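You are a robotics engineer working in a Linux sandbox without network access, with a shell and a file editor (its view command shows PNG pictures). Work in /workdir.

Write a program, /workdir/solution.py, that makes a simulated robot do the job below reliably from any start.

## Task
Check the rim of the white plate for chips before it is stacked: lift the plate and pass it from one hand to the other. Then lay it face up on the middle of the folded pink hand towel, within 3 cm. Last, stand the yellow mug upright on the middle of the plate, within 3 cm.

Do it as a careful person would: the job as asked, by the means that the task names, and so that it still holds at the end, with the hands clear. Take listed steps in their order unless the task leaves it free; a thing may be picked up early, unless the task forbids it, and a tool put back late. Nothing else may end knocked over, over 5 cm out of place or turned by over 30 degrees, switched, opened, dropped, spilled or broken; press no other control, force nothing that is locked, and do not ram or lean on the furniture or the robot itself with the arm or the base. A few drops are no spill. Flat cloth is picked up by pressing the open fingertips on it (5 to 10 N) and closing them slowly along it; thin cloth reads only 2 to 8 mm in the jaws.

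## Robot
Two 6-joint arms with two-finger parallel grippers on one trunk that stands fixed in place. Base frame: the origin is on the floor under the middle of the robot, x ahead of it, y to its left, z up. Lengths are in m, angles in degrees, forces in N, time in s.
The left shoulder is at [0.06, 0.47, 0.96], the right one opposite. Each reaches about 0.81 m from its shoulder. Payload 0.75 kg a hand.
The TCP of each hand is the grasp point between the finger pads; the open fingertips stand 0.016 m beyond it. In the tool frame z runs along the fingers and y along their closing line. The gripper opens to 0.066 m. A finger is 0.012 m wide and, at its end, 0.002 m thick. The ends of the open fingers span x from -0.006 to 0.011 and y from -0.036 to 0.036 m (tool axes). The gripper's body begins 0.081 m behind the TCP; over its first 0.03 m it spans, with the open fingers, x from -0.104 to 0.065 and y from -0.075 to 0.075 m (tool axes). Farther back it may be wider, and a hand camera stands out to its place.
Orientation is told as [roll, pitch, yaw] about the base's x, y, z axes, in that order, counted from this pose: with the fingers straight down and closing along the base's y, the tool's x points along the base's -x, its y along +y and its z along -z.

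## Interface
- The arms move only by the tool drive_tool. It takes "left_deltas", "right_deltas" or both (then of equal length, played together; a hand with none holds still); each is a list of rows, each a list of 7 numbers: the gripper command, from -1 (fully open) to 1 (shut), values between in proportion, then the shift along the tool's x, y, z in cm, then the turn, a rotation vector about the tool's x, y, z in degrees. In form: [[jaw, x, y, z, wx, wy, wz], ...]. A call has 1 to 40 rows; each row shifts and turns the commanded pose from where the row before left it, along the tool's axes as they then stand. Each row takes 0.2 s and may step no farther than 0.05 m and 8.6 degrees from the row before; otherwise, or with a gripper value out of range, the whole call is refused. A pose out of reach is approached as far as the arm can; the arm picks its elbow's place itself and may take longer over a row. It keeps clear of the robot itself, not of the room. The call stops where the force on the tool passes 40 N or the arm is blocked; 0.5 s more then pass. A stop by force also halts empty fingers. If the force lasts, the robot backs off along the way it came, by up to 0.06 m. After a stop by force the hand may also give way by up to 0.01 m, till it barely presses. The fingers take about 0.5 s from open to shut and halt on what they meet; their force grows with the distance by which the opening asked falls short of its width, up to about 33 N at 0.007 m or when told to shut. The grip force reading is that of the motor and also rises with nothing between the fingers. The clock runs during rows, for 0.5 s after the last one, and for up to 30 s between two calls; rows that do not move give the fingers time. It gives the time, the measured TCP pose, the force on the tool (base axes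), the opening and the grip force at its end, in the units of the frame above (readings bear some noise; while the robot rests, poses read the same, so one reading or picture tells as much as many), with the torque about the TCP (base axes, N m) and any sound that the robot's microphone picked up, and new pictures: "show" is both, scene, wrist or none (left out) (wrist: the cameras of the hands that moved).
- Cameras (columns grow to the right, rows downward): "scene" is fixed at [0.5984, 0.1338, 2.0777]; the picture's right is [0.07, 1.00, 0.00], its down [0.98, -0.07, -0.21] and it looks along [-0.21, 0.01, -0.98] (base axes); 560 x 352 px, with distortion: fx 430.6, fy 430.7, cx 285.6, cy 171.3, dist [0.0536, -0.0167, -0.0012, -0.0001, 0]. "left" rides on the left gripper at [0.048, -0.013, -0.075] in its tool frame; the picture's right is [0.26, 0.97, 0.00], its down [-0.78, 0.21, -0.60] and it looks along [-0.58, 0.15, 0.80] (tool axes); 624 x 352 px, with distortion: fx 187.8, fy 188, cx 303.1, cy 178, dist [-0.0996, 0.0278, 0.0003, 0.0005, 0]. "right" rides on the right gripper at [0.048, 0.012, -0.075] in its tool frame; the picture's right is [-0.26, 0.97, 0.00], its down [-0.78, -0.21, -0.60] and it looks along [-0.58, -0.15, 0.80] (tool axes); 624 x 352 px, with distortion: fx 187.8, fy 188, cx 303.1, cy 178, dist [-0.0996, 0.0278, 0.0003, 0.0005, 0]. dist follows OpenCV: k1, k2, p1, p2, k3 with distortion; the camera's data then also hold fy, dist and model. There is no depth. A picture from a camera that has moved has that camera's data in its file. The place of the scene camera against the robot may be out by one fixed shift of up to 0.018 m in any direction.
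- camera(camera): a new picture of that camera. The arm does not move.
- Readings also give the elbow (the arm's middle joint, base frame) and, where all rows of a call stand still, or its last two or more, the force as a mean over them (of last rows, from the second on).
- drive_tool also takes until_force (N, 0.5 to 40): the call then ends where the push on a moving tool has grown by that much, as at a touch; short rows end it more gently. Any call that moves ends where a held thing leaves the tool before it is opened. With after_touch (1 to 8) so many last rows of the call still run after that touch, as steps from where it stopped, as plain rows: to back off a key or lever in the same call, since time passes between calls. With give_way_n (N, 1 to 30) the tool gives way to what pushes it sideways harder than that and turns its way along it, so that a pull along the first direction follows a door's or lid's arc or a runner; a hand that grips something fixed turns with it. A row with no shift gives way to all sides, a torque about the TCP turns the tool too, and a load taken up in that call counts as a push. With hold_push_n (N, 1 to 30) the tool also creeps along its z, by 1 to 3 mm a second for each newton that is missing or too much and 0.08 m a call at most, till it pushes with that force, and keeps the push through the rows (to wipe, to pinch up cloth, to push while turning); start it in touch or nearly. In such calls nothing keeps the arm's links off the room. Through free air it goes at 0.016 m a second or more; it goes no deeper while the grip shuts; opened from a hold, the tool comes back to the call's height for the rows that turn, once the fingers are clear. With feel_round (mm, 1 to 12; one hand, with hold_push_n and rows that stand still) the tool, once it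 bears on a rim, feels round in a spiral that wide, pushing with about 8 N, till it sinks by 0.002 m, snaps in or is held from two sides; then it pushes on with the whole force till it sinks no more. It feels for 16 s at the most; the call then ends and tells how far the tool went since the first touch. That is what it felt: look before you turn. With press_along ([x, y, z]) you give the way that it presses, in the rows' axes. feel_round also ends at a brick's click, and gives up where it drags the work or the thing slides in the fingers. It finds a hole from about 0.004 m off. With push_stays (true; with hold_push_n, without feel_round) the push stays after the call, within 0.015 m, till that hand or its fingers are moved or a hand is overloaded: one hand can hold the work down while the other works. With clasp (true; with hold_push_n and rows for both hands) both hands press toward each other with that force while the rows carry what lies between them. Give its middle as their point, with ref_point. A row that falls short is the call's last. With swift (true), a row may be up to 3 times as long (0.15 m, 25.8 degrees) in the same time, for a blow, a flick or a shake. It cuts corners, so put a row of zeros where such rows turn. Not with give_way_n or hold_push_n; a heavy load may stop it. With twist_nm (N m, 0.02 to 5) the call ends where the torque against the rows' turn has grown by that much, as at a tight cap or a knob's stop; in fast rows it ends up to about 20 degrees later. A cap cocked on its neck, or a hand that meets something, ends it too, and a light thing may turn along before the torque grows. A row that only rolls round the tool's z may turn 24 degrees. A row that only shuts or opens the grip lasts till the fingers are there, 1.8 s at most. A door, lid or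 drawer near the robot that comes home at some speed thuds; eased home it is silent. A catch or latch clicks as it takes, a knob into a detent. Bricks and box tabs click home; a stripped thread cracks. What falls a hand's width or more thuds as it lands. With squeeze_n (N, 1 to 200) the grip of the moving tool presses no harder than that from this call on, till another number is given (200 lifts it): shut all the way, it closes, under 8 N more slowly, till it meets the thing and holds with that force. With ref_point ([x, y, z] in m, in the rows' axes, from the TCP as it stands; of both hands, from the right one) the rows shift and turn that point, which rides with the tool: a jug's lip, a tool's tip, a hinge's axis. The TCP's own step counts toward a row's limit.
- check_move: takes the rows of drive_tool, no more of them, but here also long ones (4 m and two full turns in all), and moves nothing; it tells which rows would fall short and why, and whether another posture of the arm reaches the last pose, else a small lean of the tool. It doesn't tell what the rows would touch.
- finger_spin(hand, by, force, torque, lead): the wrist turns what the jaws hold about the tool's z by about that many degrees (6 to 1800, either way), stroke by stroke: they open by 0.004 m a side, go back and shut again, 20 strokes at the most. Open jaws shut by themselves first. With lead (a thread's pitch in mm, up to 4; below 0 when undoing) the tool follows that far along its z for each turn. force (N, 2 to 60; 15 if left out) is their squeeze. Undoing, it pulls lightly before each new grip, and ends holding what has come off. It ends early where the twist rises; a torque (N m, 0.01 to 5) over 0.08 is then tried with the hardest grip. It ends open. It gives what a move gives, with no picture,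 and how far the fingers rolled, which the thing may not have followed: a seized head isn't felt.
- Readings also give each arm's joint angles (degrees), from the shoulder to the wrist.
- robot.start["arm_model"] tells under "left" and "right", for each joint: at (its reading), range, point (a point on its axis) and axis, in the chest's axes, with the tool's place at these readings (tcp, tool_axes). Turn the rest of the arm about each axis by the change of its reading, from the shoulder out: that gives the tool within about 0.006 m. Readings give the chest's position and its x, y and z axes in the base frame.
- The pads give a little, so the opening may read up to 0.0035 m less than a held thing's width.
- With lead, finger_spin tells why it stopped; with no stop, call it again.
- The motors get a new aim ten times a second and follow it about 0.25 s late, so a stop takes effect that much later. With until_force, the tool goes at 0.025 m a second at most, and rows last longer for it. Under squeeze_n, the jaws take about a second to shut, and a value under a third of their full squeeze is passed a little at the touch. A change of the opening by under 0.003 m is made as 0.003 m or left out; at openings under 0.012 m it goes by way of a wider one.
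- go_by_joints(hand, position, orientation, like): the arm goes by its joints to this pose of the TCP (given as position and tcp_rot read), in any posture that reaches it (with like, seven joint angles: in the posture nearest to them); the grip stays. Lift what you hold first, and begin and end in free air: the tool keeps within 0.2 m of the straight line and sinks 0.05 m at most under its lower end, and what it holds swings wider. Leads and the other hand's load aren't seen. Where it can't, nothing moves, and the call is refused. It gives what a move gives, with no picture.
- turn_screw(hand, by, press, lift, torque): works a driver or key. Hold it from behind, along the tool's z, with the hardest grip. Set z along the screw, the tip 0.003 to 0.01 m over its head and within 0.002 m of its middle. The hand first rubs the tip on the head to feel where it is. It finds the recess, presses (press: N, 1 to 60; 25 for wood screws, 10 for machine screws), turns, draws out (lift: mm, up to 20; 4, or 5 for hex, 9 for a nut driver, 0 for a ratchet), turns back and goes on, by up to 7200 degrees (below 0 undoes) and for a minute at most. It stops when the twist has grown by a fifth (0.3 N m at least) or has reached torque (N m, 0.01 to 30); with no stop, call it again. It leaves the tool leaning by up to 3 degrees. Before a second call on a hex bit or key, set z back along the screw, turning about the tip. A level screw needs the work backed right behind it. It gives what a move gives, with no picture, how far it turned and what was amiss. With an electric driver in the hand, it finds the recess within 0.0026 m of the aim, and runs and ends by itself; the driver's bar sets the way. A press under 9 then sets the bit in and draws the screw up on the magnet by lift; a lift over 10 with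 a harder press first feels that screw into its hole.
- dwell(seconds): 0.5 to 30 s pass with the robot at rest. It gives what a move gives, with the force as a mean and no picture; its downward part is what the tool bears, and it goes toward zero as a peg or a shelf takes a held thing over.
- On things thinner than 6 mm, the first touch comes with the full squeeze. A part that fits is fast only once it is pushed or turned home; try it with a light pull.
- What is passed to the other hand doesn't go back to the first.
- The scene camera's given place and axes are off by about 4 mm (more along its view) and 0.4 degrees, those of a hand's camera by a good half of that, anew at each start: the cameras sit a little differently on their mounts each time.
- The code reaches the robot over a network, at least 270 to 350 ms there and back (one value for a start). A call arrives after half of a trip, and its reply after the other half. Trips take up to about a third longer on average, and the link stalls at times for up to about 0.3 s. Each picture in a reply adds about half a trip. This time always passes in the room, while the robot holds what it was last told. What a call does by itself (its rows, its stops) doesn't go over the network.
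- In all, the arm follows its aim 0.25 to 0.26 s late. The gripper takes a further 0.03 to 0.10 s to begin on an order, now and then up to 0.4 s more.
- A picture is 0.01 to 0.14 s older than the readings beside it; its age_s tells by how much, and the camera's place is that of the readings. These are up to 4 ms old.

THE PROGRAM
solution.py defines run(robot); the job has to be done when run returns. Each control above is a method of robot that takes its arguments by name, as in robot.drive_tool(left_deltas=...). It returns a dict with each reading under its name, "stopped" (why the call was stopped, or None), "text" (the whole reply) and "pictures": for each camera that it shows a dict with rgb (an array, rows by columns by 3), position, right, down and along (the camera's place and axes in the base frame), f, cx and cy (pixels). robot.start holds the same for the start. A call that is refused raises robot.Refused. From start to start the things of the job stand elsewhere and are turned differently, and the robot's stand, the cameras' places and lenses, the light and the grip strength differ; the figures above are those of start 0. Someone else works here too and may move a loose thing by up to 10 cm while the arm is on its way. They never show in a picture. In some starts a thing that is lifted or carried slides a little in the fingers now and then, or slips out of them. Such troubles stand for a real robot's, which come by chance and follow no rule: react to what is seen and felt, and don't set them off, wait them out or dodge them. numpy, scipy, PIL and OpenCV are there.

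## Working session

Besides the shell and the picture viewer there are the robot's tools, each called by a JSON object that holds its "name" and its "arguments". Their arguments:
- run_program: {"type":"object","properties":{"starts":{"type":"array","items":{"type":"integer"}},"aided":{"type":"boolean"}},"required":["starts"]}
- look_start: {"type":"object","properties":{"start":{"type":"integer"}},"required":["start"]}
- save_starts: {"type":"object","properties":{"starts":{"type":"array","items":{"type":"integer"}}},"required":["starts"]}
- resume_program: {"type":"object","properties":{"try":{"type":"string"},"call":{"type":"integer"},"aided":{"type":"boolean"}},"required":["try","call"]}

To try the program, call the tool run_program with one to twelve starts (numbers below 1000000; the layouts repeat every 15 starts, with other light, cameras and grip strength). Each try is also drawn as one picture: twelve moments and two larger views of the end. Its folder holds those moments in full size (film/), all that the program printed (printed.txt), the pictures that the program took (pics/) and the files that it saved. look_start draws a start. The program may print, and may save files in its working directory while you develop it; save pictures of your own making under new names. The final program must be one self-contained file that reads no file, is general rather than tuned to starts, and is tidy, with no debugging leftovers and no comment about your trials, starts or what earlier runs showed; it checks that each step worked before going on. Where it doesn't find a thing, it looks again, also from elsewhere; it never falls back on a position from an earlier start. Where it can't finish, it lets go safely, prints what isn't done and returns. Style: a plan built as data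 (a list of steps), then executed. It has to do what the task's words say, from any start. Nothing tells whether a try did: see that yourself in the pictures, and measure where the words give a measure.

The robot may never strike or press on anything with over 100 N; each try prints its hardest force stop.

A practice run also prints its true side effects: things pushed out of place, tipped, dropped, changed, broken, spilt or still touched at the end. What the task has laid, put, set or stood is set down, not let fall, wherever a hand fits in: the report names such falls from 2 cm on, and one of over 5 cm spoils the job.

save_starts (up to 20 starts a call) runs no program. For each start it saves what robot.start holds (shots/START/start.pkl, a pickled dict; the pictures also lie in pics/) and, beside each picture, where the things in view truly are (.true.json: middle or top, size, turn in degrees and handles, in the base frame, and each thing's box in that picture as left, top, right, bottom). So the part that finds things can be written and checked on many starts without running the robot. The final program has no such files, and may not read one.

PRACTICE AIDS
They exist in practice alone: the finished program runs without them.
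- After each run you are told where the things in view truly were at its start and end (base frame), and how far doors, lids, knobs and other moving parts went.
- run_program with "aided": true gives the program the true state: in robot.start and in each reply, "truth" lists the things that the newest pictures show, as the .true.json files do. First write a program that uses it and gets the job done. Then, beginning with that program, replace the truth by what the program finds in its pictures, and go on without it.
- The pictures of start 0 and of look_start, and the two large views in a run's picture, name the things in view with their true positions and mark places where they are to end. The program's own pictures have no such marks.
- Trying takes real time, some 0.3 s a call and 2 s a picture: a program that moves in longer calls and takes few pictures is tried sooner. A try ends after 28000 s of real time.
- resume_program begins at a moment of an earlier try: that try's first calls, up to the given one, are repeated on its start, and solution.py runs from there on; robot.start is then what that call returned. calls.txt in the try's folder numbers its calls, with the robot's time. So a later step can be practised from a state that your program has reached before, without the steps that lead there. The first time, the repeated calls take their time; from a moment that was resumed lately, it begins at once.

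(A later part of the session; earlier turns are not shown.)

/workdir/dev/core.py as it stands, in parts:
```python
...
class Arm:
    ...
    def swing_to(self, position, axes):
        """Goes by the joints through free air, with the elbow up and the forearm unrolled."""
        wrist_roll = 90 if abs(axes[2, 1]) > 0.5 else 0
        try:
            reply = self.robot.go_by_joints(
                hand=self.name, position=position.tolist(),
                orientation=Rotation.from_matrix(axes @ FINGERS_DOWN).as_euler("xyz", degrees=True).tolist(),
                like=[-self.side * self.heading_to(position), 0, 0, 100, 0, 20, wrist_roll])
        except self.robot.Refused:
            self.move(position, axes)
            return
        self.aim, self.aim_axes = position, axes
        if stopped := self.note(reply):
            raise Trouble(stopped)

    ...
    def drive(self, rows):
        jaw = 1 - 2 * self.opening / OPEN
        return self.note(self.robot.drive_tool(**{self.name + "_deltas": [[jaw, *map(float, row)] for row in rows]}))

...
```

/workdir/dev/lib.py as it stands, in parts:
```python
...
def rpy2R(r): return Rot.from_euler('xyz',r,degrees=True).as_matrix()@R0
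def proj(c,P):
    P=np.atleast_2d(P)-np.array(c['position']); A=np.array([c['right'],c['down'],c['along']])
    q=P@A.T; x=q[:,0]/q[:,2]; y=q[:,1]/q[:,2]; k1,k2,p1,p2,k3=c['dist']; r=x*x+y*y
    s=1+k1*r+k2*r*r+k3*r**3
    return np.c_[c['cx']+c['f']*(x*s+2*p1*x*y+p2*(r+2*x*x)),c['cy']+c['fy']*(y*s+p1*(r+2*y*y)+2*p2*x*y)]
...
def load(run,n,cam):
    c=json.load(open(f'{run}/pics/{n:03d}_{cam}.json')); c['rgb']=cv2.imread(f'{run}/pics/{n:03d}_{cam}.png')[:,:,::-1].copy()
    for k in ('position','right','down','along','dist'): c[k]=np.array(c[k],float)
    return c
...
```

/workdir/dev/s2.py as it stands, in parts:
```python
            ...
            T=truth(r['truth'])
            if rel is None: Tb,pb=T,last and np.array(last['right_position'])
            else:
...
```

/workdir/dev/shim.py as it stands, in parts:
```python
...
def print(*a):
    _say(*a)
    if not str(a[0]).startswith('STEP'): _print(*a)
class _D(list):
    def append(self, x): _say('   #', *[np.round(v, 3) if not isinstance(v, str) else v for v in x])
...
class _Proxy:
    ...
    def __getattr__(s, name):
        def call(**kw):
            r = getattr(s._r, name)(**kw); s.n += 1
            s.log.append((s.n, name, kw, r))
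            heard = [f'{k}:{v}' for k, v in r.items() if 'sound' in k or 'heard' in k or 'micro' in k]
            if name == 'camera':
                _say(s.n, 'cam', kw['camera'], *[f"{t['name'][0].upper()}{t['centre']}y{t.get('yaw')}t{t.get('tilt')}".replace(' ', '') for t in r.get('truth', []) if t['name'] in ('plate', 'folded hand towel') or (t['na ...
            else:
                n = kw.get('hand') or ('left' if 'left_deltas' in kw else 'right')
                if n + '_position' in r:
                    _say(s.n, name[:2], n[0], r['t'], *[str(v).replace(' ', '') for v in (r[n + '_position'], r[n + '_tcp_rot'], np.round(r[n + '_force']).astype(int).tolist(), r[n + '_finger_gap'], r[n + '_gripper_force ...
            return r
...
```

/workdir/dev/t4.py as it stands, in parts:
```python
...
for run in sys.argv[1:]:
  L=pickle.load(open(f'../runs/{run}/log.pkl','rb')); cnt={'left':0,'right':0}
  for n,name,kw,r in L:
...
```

{"name": "run_program", "arguments": {"starts": [77,50,51,53,58,61], "aided": true}}

```text
start 77: the program ran to its end; ended at 166 s after 112 calls; force stops 0; side effects: none; picture: runs/018_start77/film.png
truly, at the start (base frame, m): plate middle [0.46, 0.27, 0.967], turned -90.0 degrees; folded hand towel middle [0.456, -0.045, 0.888], turned 82.0 degrees; mug middle [0.319, -0.337, 0.908], turned -90.0 degrees; mug middle [0.46, 0.251, 0.908], turned -90.0 degrees; stud press lever middle [0.654, -0.67, 1.127], turned to -0.0 degrees (shut 0.0, open 28.0); press stud middle [0.59, -0.522, 0.866], turned -90.0 degrees; rolled socks middle [0.586, -0.32, 0.883]; stud tray middle [0.62, -0.49, 0.866], turned -90.0 degrees
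truly, at the end (base frame, m): plate middle [0.446, -0.048, 0.917], turned -120.0 degrees; folded hand towel middle [0.456, -0.045, 0.883], turned 82.0 degrees; mug middle [0.441, -0.057, 0.958], turned -78.0 degrees; mug middle [0.42, 0.531, 0.908], turned -90.0 degrees; mug middle [0.46, 0.251, 0.908], turned -90.0 degrees; stud press lever middle [0.654, -0.67, 1.127], turned to -0.0 degrees (shut 0.0, open 28.0); rolled socks middle [0.586, -0.32, 0.883]; stud tray middle [0.62, -0.49, 0.866], turned -90.0 degrees; left bench drawer middle [0.472, 0.474, 0.721], slid to 0.0 (shut 0.0, open 0.328); stud press ram middle [0.71, -0.67, 0.994], slid to -0.0 (shut 0.0, open 0.046)
truly, parts that move: stud press lever turns from 0 (shut) to 28 (open) degrees: -0 at the start, -0 to -0 on the way, -0 at the end; left bench drawer slides from 0 (shut) to 328 (open) mm: 0 at the start, 0 to 0 on the way, 0 at the end; battery tester contact arm turns from 0 (shut) to 95 (open) degrees: 95 at the start, 95 to 95 on the way, 95 at the end; battery tester test button slides from 0 (shut) to 2 (open) mm: -0 at the start, -0 to -0 on the way, -0 at the end; middle bench drawer slides from 0 (shut) to 328 (open) mm: 0 at the start, 0 to 0 on the way, 0 at the end; right bench drawer slides from 0 (shut) to 328 (open) mm: 0 at the start, 0 to 0 on the way, 0 at the end; stud press ram slides from 0 (shut) to 46 (open) mm: -0 at the start, -0 to -0 on the way, -0 at the end
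pass the plate to the other hand: the right hand's camera doesn't show the plate's rim
The plate lies 1.0 cm from the towel's middle, the mug stands 1.0 cm from the plate's middle.
Done.

start 50: the program ran to its end; ended at 129 s after 89 calls; force stops 0; side effects: none; picture: runs/018_start50/film.png
truly, at the start (base frame, m): plate middle [0.51, 0.27, 0.967], turned -90.0 degrees; folded hand towel middle [0.478, -0.077, 0.888], turned 121.0 degrees; mug middle [0.38, -0.408, 0.908], turned -90.0 degrees; mug middle [0.51, 0.251, 0.908], turned -90.0 degrees
truly, at the end (base frame, m): plate middle [0.479, -0.08, 0.916], turned -120.0 degrees; folded hand towel middle [0.478, -0.076, 0.882], turned 121.0 degrees; mug middle [0.471, -0.091, 0.957], turned -82.0 degrees; mug middle [0.47, 0.531, 0.908], turned -90.0 degrees; mug middle [0.51, 0.251, 0.908], turned -90.0 degrees; thimbles drawer middle [0.02, -0.734, 1.103], slid to 0.0 (shut 0.0, open 0.117); press stud middle [0.64, -0.458, 0.866], turned -90.0 degrees; press stud middle [0.647, -0.49, 0.866], turned -90.0 degrees; stud press lever middle [0.704, -0.67, 1.127], turned to -0.0 degrees (shut 0.0, open 28.0); rolled socks middle [0.635, -0.32, 0.883]; curtain rings drawer middle [0.02, -0.734, 1.019], slid to 0.0 (shut 0.0, open 0.117); stud tray middle [0.67, -0.49, 0.866], turned -90.0 degrees; press stud middle [0.676, -0.479, 0.866], turned -90.0 degrees
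truly, parts that move: left bench drawer slides from 0 (shut) to 328 (open) mm: 0 at the start, 0 to 0 on the way, 0 at the end; battery tester contact arm turns from 0 (shut) to 95 (open) degrees: 95 at the start, 95 to 95 on the way, 95 at the end; battery tester test button slides from 0 (shut) to 2 (open) mm: -0 at the start, -0 to -0 on the way, -0 at the end; middle bench drawer slides from 0 (shut) to 328 (open) mm: 0 at the start, 0 to 0 on the way, 0 at the end; stud press lever turns from 0 (shut) to 28 (open) degrees: -0 at the start, -0 to -0 on the way, -0 at the end; right bench drawer slides from 0 (shut) to 328 (open) mm: 0 at the start, 0 to 0 on the way, 0 at the end; thimbles drawer slides from 0 (shut) to 117 (open) mm: 0 at the start, 0 to 0 on the way, 0 at the end; curtain rings drawer slides from 0 (shut) to 117 (open) mm: 0 at the start, 0 to 0 on the way, 0 at the end
The plate lies 0.6 cm from the towel's middle, the mug stands 1.3 cm from the plate's middle.
Done.

start 51: the program ran to its end; ended at 152 s after 101 calls; force stops 0; side effects: none; picture: runs/018_start51/film.png
truly, at the start (base frame, m): plate middle [0.46, 0.27, 0.967], turned -90.0 degrees; folded hand towel middle [0.39, -0.029, 0.888], turned -110.0 degrees; mug middle [0.51, -0.45, 0.908], turned -90.0 degrees; mug middle [0.46, 0.251, 0.908], turned -90.0 degrees; rechargeable battery middle [0.613, -0.106, 0.871], turned 17.0 degrees
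truly, at the end (base frame, m): plate middle [0.394, -0.027, 0.918], turned -112.0 degrees; folded hand towel middle [0.39, -0.028, 0.883], turned -110.0 degrees; mug middle [0.403, -0.031, 0.959], turned -46.0 degrees; mug middle [0.42, 0.531, 0.908], turned -90.0 degrees; mug middle [0.46, 0.251, 0.908], turned -90.0 degrees; press stud middle [0.59, -0.458, 0.866], turned -90.0 degrees; stud press lever middle [0.654, -0.67, 1.127], turned to -0.0 degrees (shut 0.0, open 28.0); press stud middle [0.59, -0.522, 0.866], turned -90.0 degrees; press stud middle [0.597, -0.49, 0.866], turned -90.0 degrees; rolled socks middle [0.586, -0.32, 0.883]; press stud middle [0.612, -0.514, 0.866], turned -90.0 degrees; stud tray middle [0.62, -0.49, 0.866], turned -90.0 degrees; press stud middle [0.626, -0.479, 0.866], turned -90.0 degrees; press stud middle [0.626, -0.497, 0.866], turned -90.0 degrees; press stud middle [0.628, -0.53, 0.866], turned -90.0 degrees; press stud middle [0.64, -0.443, 0.866], turned -90.0 degrees
truly, parts that move: left bench drawer slides from 0 (shut) to 328 (open) mm: 0 at the start, 0 to 0 on the way, 0 at the end; battery tester contact arm turns from 0 (shut) to 95 (open) degrees: 95 at the start, 95 to 95 on the way, 95 at the end; battery tester test button slides from 0 (shut) to 2 (open) mm: -0 at the start, -0 to -0 on the way, -0 at the end; middle bench drawer slides from 0 (shut) to 328 (open) mm: 0 at the start, 0 to 0 on the way, 0 at the end; stud press lever turns from 0 (shut) to 28 (open) degrees: -0 at the start, -0 to -0 on the way, -0 at the end
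fetch the mug: the right hand's camera doesn't show the mug's rim
The plate lies 0.5 cm from the towel's middle, the mug stands 1.4 cm from the plate's middle.
Done.

start 53: the program ran to its end; ended at 162 s after 113 calls; force stops 0; side effects: none; picture: runs/018_start53/film.png
truly, at the start (base frame, m): plate middle [0.51, 0.27, 0.967], turned -90.0 degrees; folded hand towel middle [0.439, -0.129, 0.888], turned 97.0 degrees; mug middle [0.507, -0.383, 0.908], turned -90.0 degrees; mug middle [0.47, 0.531, 0.908], turned -90.0 degrees
truly, at the end (base frame, m): plate middle [0.443, -0.119, 0.917], turned -114.0 degrees; folded hand towel middle [0.439, -0.129, 0.882], turned 97.0 degrees; mug middle [0.449, -0.137, 0.957], turned -73.0 degrees; mug middle [0.47, 0.531, 0.908], turned -90.0 degrees; mug middle [0.51, 0.251, 0.908], turned -90.0 degrees; press stud middle [0.64, -0.458, 0.866], turned -90.0 degrees; press stud middle [0.64, -0.522, 0.866], turned -90.0 degrees; press stud middle [0.647, -0.49, 0.866], turned -90.0 degrees; stud press lever middle [0.704, -0.67, 1.127], turned to -0.0 degrees (shut 0.0, open 28.0); rolled socks middle [0.635, -0.32, 0.883]; press stud middle [0.662, -0.514, 0.866], turned -90.0 degrees; stud tray middle [0.67, -0.49, 0.866], turned -90.0 degrees; press stud middle [0.676, -0.479, 0.866], turned -90.0 degrees; press stud middle [0.676, -0.497, 0.866], turned -90.0 degrees; press stud middle [0.677, -0.53, 0.866], turned -90.0 degrees
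truly, parts that move: left bench drawer slides from 0 (shut) to 328 (open) mm: 0 at the start, 0 to 0 on the way, 0 at the end; battery tester contact arm turns from 0 (shut) to 95 (open) degrees: 95 at the start, 95 to 95 on the way, 95 at the end; battery tester test button slides from 0 (shut) to 2 (open) mm: -0 at the start, -0 to -0 on the way, -0 at the end; middle bench drawer slides from 0 (shut) to 328 (open) mm: 0 at the start, 0 to 0 on the way, 0 at the end; curtain rings drawer slides from 0 (shut) to 117 (open) mm: 0 at the start, 0 to 0 on the way, 0 at the end; stud press lever turns from 0 (shut) to 28 (open) degrees: -0 at the start, -0 to -0 on the way, -0 at the end
pass the plate to the other hand: the right hand's camera doesn't show the plate's rim
The plate lies 1.0 cm from the towel's middle, the mug stands 1.8 cm from the plate's middle.
Done.

start 58: the program ran to its end; ended at 134 s after 89 calls; force stops 0; side effects: none; picture: runs/018_start58/film.png
truly, at the start (base frame, m): plate middle [0.56, 0.22, 0.967], turned -90.0 degrees; folded hand towel middle [0.459, -0.174, 0.888], turned 89.0 degrees; mug middle [0.494, -0.518, 0.908], turned -90.0 degrees; mug middle [0.52, 0.481, 0.908], turned -90.0 degrees
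truly, at the end (base frame, m): plate middle [0.459, -0.157, 0.918], turned -108.0 degrees; folded hand towel middle [0.468, -0.169, 0.883], turned 92.0 degrees; mug middle [0.465, -0.162, 0.959], turned -55.0 degrees; mug middle [0.52, 0.481, 0.908], turned -90.0 degrees; grey thread drawer middle [0.07, -0.784, 1.187], slid to 0.0 (shut 0.0, open 0.117); thimbles drawer middle [0.07, -0.784, 1.103], slid to 0.0 (shut 0.0, open 0.117); mug middle [0.56, 0.201, 0.908], turned -90.0 degrees; curtain rings drawer middle [0.07, -0.784, 1.019], slid to 0.0 (shut 0.0, open 0.117)
truly, parts that move: left bench drawer slides from 0 (shut) to 328 (open) mm: 0 at the start, 0 to 0 on the way, 0 at the end; battery tester contact arm turns from 0 (shut) to 95 (open) degrees: 95 at the start, 95 to 95 on the way, 95 at the end; battery tester test button slides from 0 (shut) to 2 (open) mm: -0 at the start, -0 to -0 on the way, -0 at the end; middle bench drawer slides from 0 (shut) to 328 (open) mm: 0 at the start, 0 to 0 on the way, 0 at the end; stud press lever turns from 0 (shut) to 28 (open) degrees: -0 at the start, -0 to -0 on the way, -0 at the end; stud press ram slides from 0 (shut) to 46 (open) mm: -0 at the start, -0 to -0 on the way, -0 at the end; grey thread drawer slides from 0 (shut) to 117 (open) mm: 0 at the start, 0 to 0 on the way, 0 at the end; thimbles drawer slides from 0 (shut) to 117 (open) mm: 0 at the start, 0 to 0 on the way, 0 at the end
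The plate lies 1.6 cm from the towel's middle, the mug stands 1.2 cm from the plate's middle.
Done.

start 61: the program ran to its end; ended at 180 s after 124 calls; force stops 0; side effects: none; picture: runs/018_start61/film.png
truly, at the start (base frame, m): plate middle [0.56, 0.27, 0.967], turned -90.0 degrees; folded hand towel middle [0.48, 0.055, 0.888], turned 168.0 degrees; mug middle [0.479, -0.273, 0.908], turned -90.0 degrees; mug middle [0.52, 0.531, 0.908], turned -90.0 degrees
truly, at the end (base frame, m): plate middle [0.479, 0.071, 0.917], turned -113.0 degrees; folded hand towel middle [0.48, 0.056, 0.883], turned 168.0 degrees; mug middle [0.469, 0.064, 0.958], turned -76.0 degrees; mug middle [0.52, 0.531, 0.908], turned -90.0 degrees; mug middle [0.56, 0.251, 0.908], turned -90.0 degrees
truly, parts that move: left bench drawer slides from 0 (shut) to 328 (open) mm: 0 at the start, 0 to 0 on the way, 0 at the end; battery tester contact arm turns from 0 (shut) to 95 (open) degrees: 95 at the start, 95 to 95 on the way, 95 at the end; battery tester test button slides from 0 (shut) to 2 (open) mm: -0 at the start, -0 to -0 on the way, -0 at the end; middle bench drawer slides from 0 (shut) to 328 (open) mm: 0 at the start, 0 to 0 on the way, 0 at the end
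fetch the mug: the mug slid in the fingers
stand the mug on the plate: the right hand lost its load
The plate lies 1.7 cm from the towel's middle, the mug stands 1.5 cm from the plate's middle.
Done.
```

```bash
cd /workdir/dev && python summ.py '018_*'; for s in 77 53; do grep -B12 -m1 "doesn't show" ../runs/018_start$s/trace.txt | cut -c1-170; echo; done; grep -B14 -m1 "doesn't show" ../runs/018_start51/trace.txt | cut -c1-170
```

```text
018_start50 P [-2 -4] axis [-2 13] box [-13 -3] tw [1 1] ptilt 5 mtilt 3 seen .91 .65 .66 .89 .74 .52 .76 .69 .43 lgap3.8-4.2 rgap3.8-4.6 Fmax 29
018_start51 P [ 3 -3] axis [ 5 10] box [ 2 -10] tw [1 1] ptilt 5 mtilt 3 MUGMOVED0.08 seen .88 .58 .62 .67 .75 .70 .58 .72 .18 .80 .73 .48 lgap4.3-4.3 rgap3.7-4.7 Fmax 27
018_start53 P [10 5] axis [1 0] box [ -8 -17] tw [0 0] ptilt 19 mtilt 4 seen .9 .50 .57 .62 .87 .79 .0 .82 .62 .52 .63 .76 .72 .45 lgap3.7-11.8 rgap3.7-5.2 Fmax 25
018_start58 P [ 0 15] axis [ 2 12] box [ 2 -8] tw [10 -1] ptilt 5 mtilt 3 seen .85 .65 .59 .87 .82 .50 .58 .82 .79 .50 lgap4.0-4.1 rgap4.6-5.0 Fmax 25
018_start61 P [11 10] axis [ 0 19] box [-12  3] tw [1 1] ptilt 2 mtilt 10 MUGMOVED0.19 seen .84 .64 .50 .88 .73 .58 .86 .79 .77 .74 .79 .7 .35 lgap3.5-5.9 rgap0.0-5.9 Fmax 31 STOP@91
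018_start77 P [-9 5] axis [ 1 13] box [-10 -2] tw [0 0] ptilt 17 mtilt 2 seen .82 .66 .70 .82 .86 .17 .80 .85 .53 .56 .85 .84 .27 lgap5.2-7.8 rgap3.9-4.2 Fmax 31
23 cam scene P[0.469,-0.024,1.037]y-114.0t4 F[0.456,-0.045,0.888]y82.0t0 M[0.319,-0.337,0.908]y-90.0t0
   # plate 0.778 0.867
24 cam right P[0.469,-0.024,1.037]y-114.0t4 F[0.456,-0.045,0.888]y82.0t0 M[0.319,-0.337,0.908]y-90.0t0
   # spot [  1.09  -16.151  -3.441] [ 4.59  -2.497] 0.825
25 dr r 37.7 [0.3663,-0.1381,1.1212] [72.3,1.3,-43.0] [2,0,6] 0.0659 0.1 [-16,122,8,2,84] 
26 cam right P[0.469,-0.024,1.037]y-114.0t4 F[0.456,-0.045,0.888]y82.0t0 M[0.319,-0.337,0.908]y-90.0t0
   # spot [ 1.816 -0.325  2.16 ] [ 4.241 -2.623] 0.867
27 dr r 40.5 [0.399,-0.1058,1.1009] [71.3,1.2,-43.4] [-8,-8,-4] 0.0659 0.1 [-6,116,7,-1,84] 
28 dr r 42.8 [0.411,-0.1083,1.0502] [73.9,1.2,-42.8] [-1,4,10] 0.0652 0.1 [-1,122,-10,-15,100] 
29 dr r 44.1 [0.411,-0.1079,1.0413] [74.2,1.4,-42.8] [2,3,12] 0.0651 0.1 [0,123,-9,-18,99] 
30 cam right P[0.472,-0.024,1.022]y-112.0t17 F[0.456,-0.045,0.888]y82.0t0 M[0.319,-0.337,0.908]y-90.0t0
   # spot [ 1.8   -8.66  11.317] [ 2.531 -4.518] 0.175
pass the plate to the other hand: the right hand's camera doesn't show the plate's rim

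   # plate 0.888 0.933
22 cam right P[0.511,-0.052,1.042]y-118.0t4 F[0.439,-0.129,0.888]y97.0t0 M[0.507,-0.383,0.908]y-90.0t0
   # spot [ 0.816 10.855 -1.816] [-0.315  6.631] 0.875
23 dr r 34.6 [0.3982,-0.1563,1.1157] [71.5,-1.3,-46.8] [-1,0,7] 0.0659 0.0 [-14,121,-4,2,93] 
24 cam right P[0.511,-0.052,1.042]y-118.0t4 F[0.439,-0.129,0.888]y97.0t0 M[0.507,-0.383,0.908]y-90.0t0
   # spot [-1.062  1.605  0.189] [-0.157  6.538] 0.792
25 dr r 37.4 [0.4312,-0.123,1.0962] [70.3,-1.3,-46.5] [-8,-9,-2] 0.0659 0.0 [-4,114,-6,0,95] 
26 dr r 39.4 [0.444,-0.1101,1.052] [72.6,-2.0,-47.5] [1,-6,10] 0.0655 0.0 [3,116,9,-12,79] 
27 dr r 40.4 [0.4431,-0.1085,1.0432] [72.6,-2.0,-47.8] [3,-7,10] 0.0655 0.0 [4,117,11,-13,78] 
28 dr r 41.4 [0.4423,-0.1079,1.0423] [72.4,-2.2,-48.0] [2,-9,8] 0.0655 0.0 [4,117,14,-14,75] 
29 cam right P[0.517,-0.039,1.001]y-116.0t19 F[0.439,-0.129,0.888]y97.0t0 M[0.507,-0.383,0.908]y-90.0t0
   # spot [-2.67   6.257 15.72 ] [-1.629  6.271] 0.0
pass the plate to the other hand: the right hand's camera doesn't show the plate's rim

58 go r 88.0 [0.4911,-0.4764,1.054] [-0.1,-11.3,-1.1] [-15,1,-7] 0.0298 0.1 [6,84,0,78,0] 
59 dr r 89.4 [0.4917,-0.477,1.0097] [0.2,-11.5,-1.2] [2,1,6] 0.0397 0.1 [7,92,0,70,0] 
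60 cam scene P[0.394,-0.027,0.925]y-112.0t0 F[0.39,-0.028,0.887]y-110.0t0 M[0.51,-0.45,0.908]y-90.0t0
   # mug on plate 0.169
   # mug 0.893 0.742
   # handle 0.849 270
61 cam right P[0.394,-0.027,0.925]y-112.0t0 F[0.39,-0.028,0.887]y-110.0t0 M[0.51,-0.45,0.908]y-90.0t0
   # spotmug [ 0.509 -0.431  0.959] [3.753 0.913] 0.725
   # glaze 0.434
   # handle 0.828 270
62 dr r 93.8 [0.503,-0.3958,0.9871] [-0.2,-7.4,9.5] [-16,-2,-6] 0.0397 0.0 [14,86,0,73,0] 
63 cam right P[0.394,-0.027,0.925]y-112.0t0 F[0.39,-0.028,0.887]y-110.0t0 M[0.43,-0.469,0.908]y-91.0t0
   # spotmug [ 0.523 -0.437  0.967] [ 5.582 -2.363] 0.183
   # glaze 0.224
fetch the mug: the right hand's camera doesn't show the mug's rim
```

```bash
cd /workdir/dev && awk '/STEP fetch/{f=1} f' ../runs/018_start61/trace.txt | grep -v -E "# (mug on plate|handle|plate |glaze)" | cut -c1-140 | sed 's/P\[.*F\[[^ ]* //' | head -100
```

```text
   # STEP fetch the mug
53 cam scene M[0.479,-0.273,0.908]y-90.0t0
   # mug 0.89 0.742
54 go r 78.8 [0.4823,-0.284,1.0382] [0.1,-24.3,23.3] [1,2,-7] 0.03 0.1 [4,92,0,59,0] 
55 dr r 80.3 [0.4811,-0.2858,1.0045] [0.1,-25.9,23.8] [5,2,5] 0.0402 0.0 [4,100,0,51,0] 
56 cam scene M[0.479,-0.273,0.908]y-90.0t0
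   # mug 0.87 0.883
57 cam right M[0.479,-0.273,0.908]y-90.0t0
   # spotmug [ 0.47  -0.257  0.961] [2.897 1.405] 0.867
58 dr r 84.1 [0.4504,-0.2284,0.9891] [0.5,-22.9,31.3] [-10,-7,-3] 0.0402 0.2 [6,99,1,52,0] 
59 cam right M[0.479,-0.273,0.908]y-90.0t0
   # spotmug [ 0.469 -0.256  0.959] [0.437 1.141] 0.792
60 dr r 86.9 [0.4497,-0.2283,0.9408] [-1.1,-25.8,32.7] [2,0,8] 0.0402 0.6 [8,107,-1,39,1] 
61 dr r 87.9 [0.4497,-0.2261,0.9374] [-1.1,-26.1,32.6] [2,1,7] 0.0402 0.3 [8,108,-2,38,1] 
62 dr r 89.8 [0.4488,-0.2251,0.9357] [-1.1,-25.9,32.5] [-1,-2,7] 0.0051 31.1 [8,108,-2,38,2] 
   # lean 0
63 dr r 92.0 [0.4458,-0.2266,0.9707] [-0.9,-22.6,32.3] [0,1,-12] 0.0043 31.0 [7,102,-1,49,1] 
   # lean 0
64 dr r 94.1 [0.4382,-0.1239,0.9863] [-0.4,-24.4,42.1] [-12,-12,-7] 0.0039 31.0 [16,87,-1,53,1] 
65 cam right M[0.468,-0.166,0.938]y-87.0t3
   # inhand [ -6.923  -1.998 -19.63 ] [-3.17  -0.972] 0.533
66 dr r 95.9 [0.4394,-0.122,0.986] [-0.3,-24.7,42.2] [0,-1,3] 0.0039 31.3 [16,87,-1,53,1] 
67 dr r 96.9 [0.4397,-0.121,0.9839] [-0.5,-25.0,42.4] [2,0,4] 0.0039 30.9 [16,87,-1,52,1] 
68 dr r 98.0 [0.4395,-0.1202,0.9798] [-0.6,-24.9,42.6] [2,1,3] 0.0039 30.8 [16,88,-1,52,1] 
69 dr r 99.0 [0.439,-0.1208,0.9759] [-0.6,-25.0,42.6] [1,1,3] 0.0039 30.9 [16,88,-1,51,1] 
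70 dr r 100.0 [0.4387,-0.1208,0.9723] [-0.6,-24.9,42.6] [1,1,3] 0.0039 31.4 [16,89,-1,50,1] 
71 dr r 102.2 [0.4387,-0.1209,0.9716] [-0.6,-25.0,42.6] [3,1,2] 0.0601 0.0 [16,89,-1,50,1] 
72 dr r 104.9 [0.4418,-0.1204,1.0338] [-1.0,-23.0,42.6] [0,1,-8] 0.0601 0.1 [16,77,-1,64,1] 
73 dr r 106.9 [0.4024,-0.1572,1.1028] [-1.0,-24.0,42.5] [12,11,5] 0.0601 0.1 [5,79,-1,72,1] 
74 go r 108.8 [0.3353,-0.4693,1.1442] [-0.2,-3.9,0.1] [12,0,7] 0.0601 0.0 [-16,91,0,101,0] 
fetch the mug: the mug slid in the fingers
75 dr l 110.2 [0.3312,0.4699,1.1464] [-0.1,-4.2,0.2] [0,0,1] 0.0659 0.2 [-17,92,0,102,0] 
76 dr r 111.7 [0.3343,-0.47,1.1438] [-0.2,-3.8,0.0] [10,1,6] 0.0601 0.1 [-16,91,0,102,0] 
   # STEP fetch the mug
77 cam scene M[0.475,-0.164,0.908]y-83.0t0
   # mug 0.936 0.85
78 go r 114.3 [0.4266,-0.1366,1.0523] [0.1,-25.5,42.1] [-10,-10,-4] 0.0601 0.1 [10,82,0,62,0] 
79 dr r 115.7 [0.4272,-0.1357,1.01] [-0.2,-26.5,42.5] [1,2,5] 0.0398 0.0 [10,90,0,53,0] 
80 cam scene M[0.475,-0.164,0.908]y-83.0t0
   # mug 0.867 0.867
81 cam right M[0.475,-0.164,0.908]y-83.0t0
   # spotmug [ 0.462 -0.151  0.96 ] [0.88  1.112] 0.775
82 dr r 118.6 [0.4357,-0.1267,0.9869] [-0.4,-24.7,42.6] [-10,-11,-4] 0.0398 0.0 [14,88,0,52,0] 
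83 cam right M[0.475,-0.164,0.908]y-83.0t0
   # spotmug [ 0.463 -0.15   0.959] [0.214 0.538] 0.742
84 dr r 121.4 [0.4376,-0.1242,0.9421] [-0.3,-26.5,42.8] [2,2,8] 0.0402 0.2 [17,95,0,42,0] 
85 dr r 122.5 [0.4392,-0.1232,0.9357] [-0.3,-26.4,42.8] [0,0,10] 0.0398 0.1 [18,95,0,41,0] 
86 dr r 124.1 [0.4384,-0.1227,0.9338] [-0.3,-26.2,42.7] [-1,-1,6] 0.0059 30.7 [18,95,0,41,0] 
   # lean 0
87 dr r 126.2 [0.4368,-0.1251,0.967] [-0.1,-22.7,42.4] [1,2,-12] 0.0059 30.8 [17,88,0,52,0] 
   # lean 0
88 dr r 127.3 [0.4383,-0.124,0.9702] [-0.1,-23.0,42.4] [-1,-1,-11] 0.0059 30.4 [17,88,0,52,0] 
89 cam right M[0.462,-0.17,0.949]y-93.0t7
   # inhand [-13.183  -3.057   5.573] [-5.083  3.428] 0.475
   # STEP stand the mug on the plate
90 cam scene M[0.462,-0.17,0.949]y-93.0t7
   # lean 0
91 dr r 131.1 [0.4409,-0.1222,1.0365] [-0.2,-23.7,42.6] [7,6,6] 0.0 23.7 [15,78,0,64,0] stopped in row 4 (right hand): the held thing left t
stand the mug on the plate: the right hand lost its load
92 dr l 132.5 [0.3311,0.4699,1.1465] [-0.1,-4.2,0.2] [-1,0,0] 0.0659 0.1 [-17,92,0,102,0] 
93 dr r 133.9 [0.4408,-0.1223,1.0362] [-0.2,-23.7,42.6] [3,2,2] 0.0 24.2 [15,78,0,64,0] 
94 dr r 135.5 [0.4403,-0.1224,1.0361] [-0.1,-23.5,42.5] [-4,-4,-2] 0.0199 0.0 [15,78,0,64,0] 
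95 dr r 137.5 [0.4275,-0.1342,1.0667] [-0.1,-21.9,42.5] [1,0,-8] 0.0199 0.1 [13,75,0,70,0] 
96 go r 139.3 [0.3352,-0.4692,1.1439] [-0.1,-4.1,0.1] [11,1,8] 0.0199 0.0 [-16,91,0,101,0] 
   # STEP fetch the mug
97 cam scene M[0.422,-0.092,0.908]y-92.0t0
   # mug 0.913 0.792
98 go r 142.0 [0.4267,-0.1192,1.0527] [0.1,-25.4,43.7] [-11,-11,-5] 0.0199 0.1 [12,79,0,63,0] 
99 dr r 143.5 [0.4261,-0.118,1.0086] [0.1,-26.3,43.7] [2,0,7] 0.0402 0.0 [13,87,0,54,0] 
100 cam scene M[0.422,-0.092,0.908]y-92.0t0
   # mug 0.905 0.808
101 cam right M[0.422,-0.092,0.908]y-92.0t0
   # spotmug [ 0.416 -0.081  0.961] [2.291 2.108] 0.792
102 dr r 147.4 [0.388,-0.0607,0.9895] [0.7,-23.0,51.1] [-11,-13,-5] 0.0402 0.0 [18,82,1,57,0] 
103 cam right M[0.422,-0.092,0.908]y-92.0t0
   # spotmug [ 0.414 -0.08   0.96 ] [1.508 1.155] 0.7
104 dr r 150.3 [0.3852,-0.0576,0.9422] [0.3,-24.8,51.7] [3,3,6] 0.0402 0.8 [20,89,0,46,0] 
105 dr r 152.1 [0.3862,-0.0578,0.941] [0.3,-25.2,51.7] [3,5,10] 0.0043 30.9 [20,90,1,45,-1] 
   # lean 0
106 dr r 154.3 [0.4072,-0.0579,0.9883] [0.5,-23.7,49.6] [-12,-14,-7] 0.0043 30.8 [21,78,1,57,0] 
107 cam right M[0.431,-0.099,0.957]y-105.0t4
   # inhand [-10.634  -4.964  -2.971] [-1.58   1.004] 0.483
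   # STEP stand the mug on the plate
108 cam scene M[0.431,-0.099,0.957]y-105.0t4
   # lean 0
109 dr r 157.6 [0.409,-0.0562,1.0465] [0.5,-23.3,49.5] [-10,-12,-11] 0.0043 31.2 [21,67,0,69,0] 
   # lean 8
110 dr r 159.6 [0.4046,0.0458,1.0536] [0.9,-31.2,55.6] [-16,-23,-14] 0.0043 30.9 [35,44,1,69,0] 
111 cam right M[0.435,0.013,1.02]y-99.0t10
   # spot [ 3.722 -1.967 -2.786] [-1.81 -0.11] 0.35
   # lean 17
112 dr r 162.1 [0.4317,0.075,1.0451] [1.3,-40.6,54.8] [2,3,4] 0.0043 30.9 [38,45,1,57,0] 
   # lean 14
113 dr r 163.7 [0.4348,0.0778,1.0122] [1.2,-37.3,54.7] [-10,-14,-5] 0.0043 30.9 [42,43,1,58,0] 
114 dr r 164.9 [0.4355,0.079,1.0051] [1.2,-37.6,54.7] [2,5,4] 0.0043 30.6 [42,45,1,56,0] 
115 dr r 165.9 [0.4354,0.0797,1.0003] [1.2,-37.7,54.7] [6,9,5] 0.0047 30.9 [42,46,1,55,0] 
116 dr r 166.9 [0.4352,0.0802,0.999] [1.2,-38.0,54.7] [5,8,13] 0.0043 30.5 [42,46,1,54,0] 
117 dr r 168.0 [0.4348,0.0805,0.998] [1.2,-38.1,54.8] [4,7,7] 0.0047 31.4 [41,47,1,54,0] 
118 dr r 169.0 [0.4341,0.0815,0.9973] [1.3,-38.5,54.8] [4,7,9] 0.0047 30.7 [41,47,1,53,0] 
119 dr r 171.9 [0.4334,0.0828,0.999] [1.2,-38.9,55.2] [10,14,7] 0.0601 0.0 [41,48,1,52,0] 
```

```bash
cd /workdir/dev && for r in 018_start77 017_start77 018_start50 018_start53; do echo $r; awk '/STEP pass/{f++} f==1' ../runs/$r/trace.txt | grep -v -E "# (plate )" | cut -c1-130 | sed 's/ F\[.*//' | head -17; done
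```

```text
018_start77
   # STEP pass the plate to the other hand
19 go r 27.4 [0.3583,-0.1538,1.1387] [75.2,-0.2,-43.1] [9,8,5] 0.0659 0.0 [-21,124,24,1,66] 
20 dr l 32.1 [0.4097,0.0439,1.0422] [-77.6,0.0,39.5] [-7,11,-4] 0.0064 33.3 [9,114,0,-20,90] 
21 cam scene P[0.469,-0.023,1.036]y-114.0t4
22 go r 34.5 [0.3644,-0.1417,1.1395] [70.8,0.4,-42.7] [-7,-9,-7] 0.0659 0.1 [-18,119,4,8,86] 
23 cam scene P[0.469,-0.024,1.037]y-114.0t4
24 cam right P[0.469,-0.024,1.037]y-114.0t4
   # spot [  1.09  -16.151  -3.441] [ 4.59  -2.497] 0.825
25 dr r 37.7 [0.3663,-0.1381,1.1212] [72.3,1.3,-43.0] [2,0,6] 0.0659 0.1 [-16,122,8,2,84] 
26 cam right P[0.469,-0.024,1.037]y-114.0t4
   # spot [ 1.816 -0.325  2.16 ] [ 4.241 -2.623] 0.867
27 dr r 40.5 [0.399,-0.1058,1.1009] [71.3,1.2,-43.4] [-8,-8,-4] 0.0659 0.1 [-6,116,7,-1,84] 
28 dr r 42.8 [0.411,-0.1083,1.0502] [73.9,1.2,-42.8] [-1,4,10] 0.0652 0.1 [-1,122,-10,-15,100] 
29 dr r 44.1 [0.411,-0.1079,1.0413] [74.2,1.4,-42.8] [2,3,12] 0.0651 0.1 [0,123,-9,-18,99] 
30 cam right P[0.472,-0.024,1.022]y-112.0t17
   # spot [ 1.8   -8.66  11.317] [ 2.531 -4.518] 0.175
pass the plate to the other hand: the right hand's camera doesn't show the plate's rim
017_start77
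   # STEP pass the plate to the other hand
19 go r 27.6 [0.3579,-0.154,1.1381] [75.1,-0.1,-43.1] [10,9,5] 0.0659 0.0 [-21,124,25,1,65] 
20 dr l 32.3 [0.4091,0.0437,1.0425] [-77.4,0.0,39.6] [-8,11,-5] 0.0055 33.2 [8,114,1,-20,89] 
21 cam scene P[0.464,-0.027,1.035]y-114.0t3
22 go r 34.8 [0.3618,-0.1435,1.1265] [76.5,0.4,-43.2] [1,1,7] 0.0659 0.1 [-18,126,9,-4,82] 
23 cam scene P[0.464,-0.027,1.035]y-114.0t3
24 cam right P[0.464,-0.027,1.036]y-114.0t3
   # spot [  5.582 -19.752  -5.142] [ 6.395 -2.112] 0.817
25 dr r 38.3 [0.3764,-0.1478,1.0563] [73.8,5.9,-44.6] [0,3,7] 0.0659 0.1 [-11,132,-10,-15,105] 
26 cam right P[0.464,-0.028,1.036]y-114.0t3
   # spot [ 17.48  -11.025   2.529] [ 5.524 -1.672] 0.767
27 dr r 41.3 [0.4226,-0.1249,1.0367] [73.2,5.2,-44.5] [-10,-8,1] 0.0659 0.0 [0,124,-18,-18,111] 
28 dr r 42.4 [0.426,-0.1224,1.0422] [73.3,5.2,-44.4] [-10,-6,-3] 0.0659 0.1 [0,122,-20,-17,113] 
29 cam right P[0.465,-0.028,1.036]y-114.0t3
   # spot [ 1.432 -0.153  5.4  ] [ 5.278 -1.99 ] 0.583
   # miss [-1.828  4.599 -0.904]
30 dr r 45.1 [0.4265,-0.1222,1.0422] [73.1,5.4,-44.7] [-6,-8,0] 0.0036 33.2 [0,122,-20,-16,113] 
018_start50
   # STEP pass the plate to the other hand
14 go r 21.8 [0.3759,-0.1718,1.1375] [75.1,-0.1,-46.5] [10,10,5] 0.0661 0.0 [-20,125,18,1,72] 
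15 dr l 26.4 [0.437,0.0174,1.0395] [-77.4,0.4,39.7] [-10,13,-5] 0.0038 28.8 [15,105,-1,-18,91] 
16 cam scene P[0.505,-0.043,1.037]y-118.0t3
17 go r 28.9 [0.3856,-0.1616,1.137] [71.0,0.0,-46.6] [-6,-9,-7] 0.0661 0.2 [-18,120,0,7,90] 
18 cam scene P[0.505,-0.044,1.038]y-118.0t3
19 cam right P[0.505,-0.044,1.038]y-118.0t3
   # spot [ 7.371 -4.618 -7.711] [1.846 4.419] 0.892
20 dr r 32.2 [0.4043,-0.1514,1.0538] [72.1,-1.8,-47.3] [2,0,7] 0.0661 0.1 [-8,128,5,-12,84] 
21 cam right P[0.505,-0.044,1.038]y-118.0t3
   # spot [ 9.462 -4.821  0.262] [1.703 4.591] 0.742
22 dr r 35.0 [0.4456,-0.1233,1.0318] [71.3,-2.0,-47.1] [-11,-8,2] 0.0661 0.1 [3,119,-2,-14,90] 
23 dr r 36.0 [0.4495,-0.1224,1.0376] [71.7,-2.0,-47.0] [-11,-8,-4] 0.0661 0.0 [3,118,-4,-13,91] 
24 cam right P[0.506,-0.045,1.038]y-118.0t3
   # spot [-0.306  2.282  2.047] [1.643 4.283] 0.525
   # miss [1.77  1.287 0.662]
25 dr r 38.5 [0.4505,-0.1222,1.0387] [71.7,-1.9,-47.0] [-8,-5,0] 0.0038 28.9 [3,118,-5,-13,92] 
018_start53
   # STEP pass the plate to the other hand
17 go r 24.8 [0.3805,-0.1758,1.1362] [75.0,0.1,-47.3] [11,10,3] 0.0659 0.0 [-20,125,26,1,64] 
18 dr l 29.4 [0.441,0.0114,1.0411] [-77.3,0.0,39.7] [-12,14,-5] 0.0037 29.3 [16,103,0,-17,90] 
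19 cam scene P[0.511,-0.051,1.042]y-118.0t4
20 go r 31.8 [0.3919,-0.1637,1.1394] [71.1,0.2,-47.4] [-6,-8,-6] 0.0659 0.0 [-17,119,-1,7,91] 
21 cam scene P[0.511,-0.052,1.042]y-118.0t4
22 cam right P[0.511,-0.052,1.042]y-118.0t4
   # spot [ 0.816 10.855 -1.816] [-0.315  6.631] 0.875
23 dr r 34.6 [0.3982,-0.1563,1.1157] [71.5,-1.3,-46.8] [-1,0,7] 0.0659 0.0 [-14,121,-4,2,93] 
24 cam right P[0.511,-0.052,1.042]y-118.0t4
   # spot [-1.062  1.605  0.189] [-0.157  6.538] 0.792
25 dr r 37.4 [0.4312,-0.123,1.0962] [70.3,-1.3,-46.5] [-8,-9,-2] 0.0659 0.0 [-4,114,-6,0,95] 
26 dr r 39.4 [0.444,-0.1101,1.052] [72.6,-2.0,-47.5] [1,-6,10] 0.0655 0.0 [3,116,9,-12,79] 
27 dr r 40.4 [0.4431,-0.1085,1.0432] [72.6,-2.0,-47.8] [3,-7,10] 0.0655 0.0 [4,117,11,-13,78] 
28 dr r 41.4 [0.4423,-0.1079,1.0423] [72.4,-2.2,-48.0] [2,-9,8] 0.0655 0.0 [4,117,14,-14,75] 
29 cam right P[0.517,-0.039,1.001]y-116.0t19
   # spot [-2.67   6.257 15.72 ] [-1.629  6.271] 0.0
```

```bash
cd /workdir/dev && python - <<'E'
from lib import *
np.set_printoptions(precision=3,suppress=True,linewidth=200)
for run,ns in (('018_start77',(19,22,25,27,28)),('018_start53',(20,23)),('018_start50',(17,20))):
    L=pickle.load(open(f'../runs/{run}/log.pkl','rb'))
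    for k,name,kw,r in L:
        if k in ns:
            if name=='go_by_joints':
                p=np.array(kw['position']);R=rpy2R(kw['orientation']); print(run,k,'go',p,np.array(kw['orientation']),'->',r['right_position'],r['right_joint angles'])
                if k in (22,20,17): print('   ',r['text'][:260].replace('\n',' | '))
            else:
                for row in kw['right_deltas']:
                    p=p+R@np.array(row[1:4])/100; R=R@Rot.from_rotvec(row[4:],degrees=True).as_matrix()
                print(run,k,'dr',len(kw['right_deltas']),p,'->',r['right_position'],r['right_joint angles'])
                if k in (25,23): print('   ',r['text'][:300].replace('\n',' | '))
E
```

```text
018_start77 19 go [ 0.354 -0.156  1.15 ] [ 77.      0.    -43.179] -> [0.3583, -0.1538, 1.1387] [46.5, -20.6, 0.0, 124.5, 24.0, 0.9, 65.7]
018_start77 22 go [ 0.365 -0.139  1.147] [ 71.725  -0.    -42.667] -> [0.3644, -0.1417, 1.1395] [46.9, -17.8, 0.0, 119.1, 3.8, 7.9, 86.5]
    t: 34.5 | left_position: [0.4102, 0.043, 1.0423] | left_tcp_rot: [-77.6, 0.0, 39.4] | left_force: [-7.7, 10.7, -2.6] | left_wrist_torque: [-0.06, -0.14, 0.0] | left_finger_gap: 0.0064 | left_gripper_force: 33.1 | left_joint angles: [50.7, 8.8, 0.0, 113.9, 0.3, -20.3, 89.8] | 
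018_start77 25 dr 5 [ 0.376 -0.142  1.055] -> [0.3663, -0.1381, 1.1212] [47.2, -16.3, 0.0, 122.3, 7.5, 1.7, 83.8]
    t: 37.7 | left_position: [0.4104, 0.0423, 1.0425] | left_tcp_rot: [-77.6, 0.0, 39.4] | left_force: [-6.0, 9.0, -2.6] | left_wrist_torque: [0.01, -0.11, -0.03] | left_finger_gap: 0.0064 | left_gripper_force: 33.2 | left_joint angles: [50.7, 8.9, 0.0, 113.8, 0.3, -20.3, 89.8] | left_elbow: [0.126, 0.3891, 1.2468] | rig
018_start77 27 dr 6 [ 0.411 -0.106  1.044] -> [0.399, -0.1058, 1.1009] [47.1, -6.4, 0.0, 115.9, 6.7, -0.8, 84.5]
018_start77 28 dr 7 [ 0.421 -0.107  0.978] -> [0.411, -0.1083, 1.0502] [44.8, -0.8, 0.0, 122.0, -10.0, -15.2, 100.2]
018_start53 20 go [ 0.392 -0.162  1.146] [ 71.725  -0.    -47.154] -> [0.3919, -0.1637, 1.1394] [42.8, -17.1, 0.0, 118.7, -0.6, 7.3, 90.9]
    t: 31.8 | left_position: [0.4411, 0.0103, 1.0414] | left_tcp_rot: [-77.2, 0.0, 39.6] | left_force: [-10.3, 11.1, -5.0] | left_wrist_torque: [-0.09, -0.05, 0.05] | left_finger_gap: 0.0041 | left_gripper_force: 29.2 | left_joint angles: [50.3, 16.1, 0.0, 103.1, -0.7, -16.4, 9
018_start53 23 dr 5 [ 0.406 -0.139  1.063] -> [0.3982, -0.1563, 1.1157] [42.9, -14.1, 0.0, 120.8, -4.1, 1.7, 92.7]
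    t: 34.6 | left_position: [0.4413, 0.0098, 1.0416] | left_tcp_rot: [-77.2, 0.0, 39.6] | left_force: [-7.9, 8.9, -2.0] | left_wrist_torque: [-0.04, 0.0, 0.0] | left_finger_gap: 0.0041 | left_gripper_force: 29.5 | left_joint angles: [50.3, 16.1, 0.0, 103.0, -0.7, -16.3, 90.6] | left_elbow: [0.1498, 0.362, 1.2322] | righ
018_start50 17 go [ 0.386 -0.159  1.145] [ 71.725   0.    -46.391] -> [0.3856, -0.1616, 1.137] [43.5, -17.6, 0.0, 119.5, -0.4, 7.1, 90.3]
    t: 28.9 | left_position: [0.4373, 0.016, 1.04] | left_tcp_rot: [-77.5, 0.4, 39.6] | left_force: [-8.4, 11.4, -3.9] | left_wrist_torque: [-0.12, 0.0, 0.01] | left_finger_gap: 0.0038 | left_gripper_force: 29.2 | left_joint angles: [50.2, 15.1, 0.0, 105.0, -1.0, -17.6, 91.2] | l
018_start50 20 dr 5 [ 0.405 -0.15   1.056] -> [0.4043, -0.1514, 1.0538] [43.2, -7.6, 0.0, 127.6, 4.9, -12.1, 83.6]
```

```bash
cd /workdir/dev && cat > s5.py <<'E'
import sys,glob
from lib import *
np.set_printoptions(precision=3,suppress=True,linewidth=200)
allr=[]
for run in sorted(glob.glob('../runs/'+sys.argv[1])):
    try: L=pickle.load(open(run+'/log.pkl','rb'))
    except Exception: continue
    st={}
    for k,name,kw,r in L:
        if name=='go_by_joints':
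            h=kw['hand']; st[h]=(np.array(kw['position']),rpy2R(kw['orientation']))
        elif name=='drive_tool':
            h='left' if 'left_deltas' in kw else 'right'
            if h not in st: continue
            p,R=st[h]
            for row in kw[h+'_deltas']:
                p=p+R@np.array(row[1:4])/100; R=R@Rot.from_rotvec(row[4:],degrees=True).as_matrix()
            st[h]=(p,R)
        else: continue
        e=np.array(r[h+'_position'])-st[h][0]; a=np.degrees(Rot.from_matrix(st[h][1].T@rpy2R(r[h+'_tcp_rot'])).magnitude())
        extra=[l for l in r['text'].split('\n') if not l.startswith(('t:','left_','right_','chest'))]
        allr.append((np.linalg.norm(e),a,run.split('/')[-1],k,name[:2],h,e,np.round(r[h+'_joint angles']),extra))
        if r['stopped']: st[h]=(np.array(r[h+'_position']),rpy2R(r[h+'_tcp_rot']))
print(len(allr), np.percentile([x[0] for x in allr],[50,90,99,99.5]), np.percentile([x[1] for x in allr],[50,90,99,99.5]))
seen=set()
for x in sorted(allr,key=lambda x:-x[0]):
    if x[2] in seen: continue
    seen.add(x[2]); print('%.3f %.1f'%x[:2],*x[2:8],str(x[8])[:150])
    if len(seen)>=int(sys.argv[2]): break
from collections import Counter
import re
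print(Counter(re.sub(r'[\d.]+','#',l)[:110] for x in allr for l in x[8]).most_common(12))
E
python s5.py '01[1-8]_*' 12; python - <<'E'
import pickle
L=pickle.load(open('/workdir/runs/018_start77/log.pkl','rb'))
r=L[24][3]; print({k:v for k,v in r.items() if not k.startswith(('left','right','chest','text','truth'))})
E
```

```text
3936 [0.009 0.023 0.037 0.042] [1.404 2.805 4.006 4.194]
0.085 10.6 012_start35 69 dr right [-0.009 -0.085 -0.006] [ 19.  -6.   0. 112.   3.  60.  -2.] ["right joints allow a turn about the tool's z of: [170.0, -170.0]", 'stopped in row 5 (right hand): the held thing left the tool; the commanded pose 
0.075 4.1 018_start77 29 dr right [-0.01  -0.003  0.075] [ 45.   0.   0. 123.  -9. -18.  99.] ["right joints allow a turn about the tool's z of: [80.0, -270.0]"]
0.071 6.7 013_start45 66 dr right [ 0.005 -0.071 -0.007] [37.  9.  0. 96. -1. 51.  0.] ["right joints allow a turn about the tool's z of: [170.0, -170.0]", 'stopped in row 5 (right hand): the held thing left the tool; the commanded pose 
0.064 3.2 018_start53 27 dr right [-0.003 -0.022  0.06 ] [ 44.   4.   0. 117.  11. -13.  78.] ["right joints allow a turn about the tool's z of: [100.0, -250.0]"]
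0.050 5.1 011_start22 40 dr left [-0.    -0.001 -0.05 ] [ 52.  26.   0.  93.  13. -17.  76.] ["left joints allow a turn about the tool's z of: [250.0, -100.0]"]
0.043 4.1 014_start105 84 dr right [ 0.002  0.003 -0.043] [54. 40.  0. 44.  1. 53. -0.] ["right joints allow a turn about the tool's z of: [170.0, -170.0]"]
0.041 3.9 013_start46 77 dr right [ 0.001  0.003 -0.041] [55. 39.  0. 45. -1. 56.  0.] ["right joints allow a turn about the tool's z of: [170.0, -170.0]"]
0.041 3.9 017_start84 82 dr right [ 0.001  0.002 -0.041] [47. 37.  0. 45.  2. 64. -1.] ["right joints allow a turn about the tool's z of: [170.0, -170.0]"]
0.041 3.8 017_start78 83 dr right [ 0.001  0.004 -0.041] [56. 39.  0. 46.  5. 58. -2.] ["right joints allow a turn about the tool's z of: [170.0, -170.0]"]
0.041 3.8 011_start15 103 dr right [ 0.001  0.002 -0.041] [54. 39.  0. 45.  3. 59. -1.] ["right joints allow a turn about the tool's z of: [170.0, -170.0]"]
0.041 4.7 011_start16 53 dr right [-0.     0.    -0.041] [ 51.  13.   0. 110.  -5. -18.  96.] ["right joints allow a turn about the tool's z of: [80.0, -270.0]"]
0.040 3.9 013_start48 84 dr right [ 0.     0.004 -0.04 ] [56. 38.  0. 45.  3. 58. -1.] ["right joints allow a turn about the tool's z of: [170.0, -170.0]"]
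[("right joints allow a turn about the tool's z of: [#, -#]", 2768), ("left joints allow a turn about the tool's z of: [#, -#]", 633), ('stops so far: #, the hardest at # N', 32), ('stopped in row # (right hand): the held thing left the tool; the commanded pose is now the measured one', 5), ("right hand out of reach, approached as far as the arm can: row # (row #: the arm can't take that pose from thi", 2), ('heard: thud, thud', 1), ('stopped in row # (right hand): the force on the tool passed its limit at # N (the readings are from after the ', 1), ("right joints allow a turn about the tool's z of: [#, #]", 1), ('right hand out of reach, approached as far as the arm can: row # (row #: joint # at its end (# is at the shoul', 1)]
{'stopped': None, 't': 37.7, 'pictures': {}}
```

```bash
cd /workdir/dev && python - <<'E'
import pickle,glob,numpy as np
for run in sorted(glob.glob('../runs/*')):
    try: L=pickle.load(open(run+'/log.pkl','rb'))
    except Exception: continue
    for k,name,kw,r in L:
        for l in r['text'].split('\n'):
            if 'out of reach' in l or 'short' in l: print(run,k,l)
print()
# wrist joint 6 at the viewpoints and pregrasp
for run in sorted(glob.glob('../runs/01[3-7]*')):
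    L=pickle.load(open(run+'/log.pkl','rb')); out=[]
    for i,(k,name,kw,r) in enumerate(L):
        if name=='go_by_joints' and abs(abs(kw['orientation'][0])-75)<15:
            h=kw['hand']
            nxt=[x for x in L[i+1:] if x[1]!='camera'][0]
            if nxt[1]=='drive_tool' and h+'_deltas' in nxt[2]:
                out.append(f"{h[0]} {np.round(r[h+'_joint angles'][4:6]).astype(int)}>{np.round(nxt[3][h+'_joint angles'][4:6]).astype(int)}")
    print(run[-12:],*out,end=' | ')
E
```

```text
Traceback (most recent call last):
  File "<stdin>", line 5, in <module>
ValueError: not enough values to unpack (expected 4, got 2)
```

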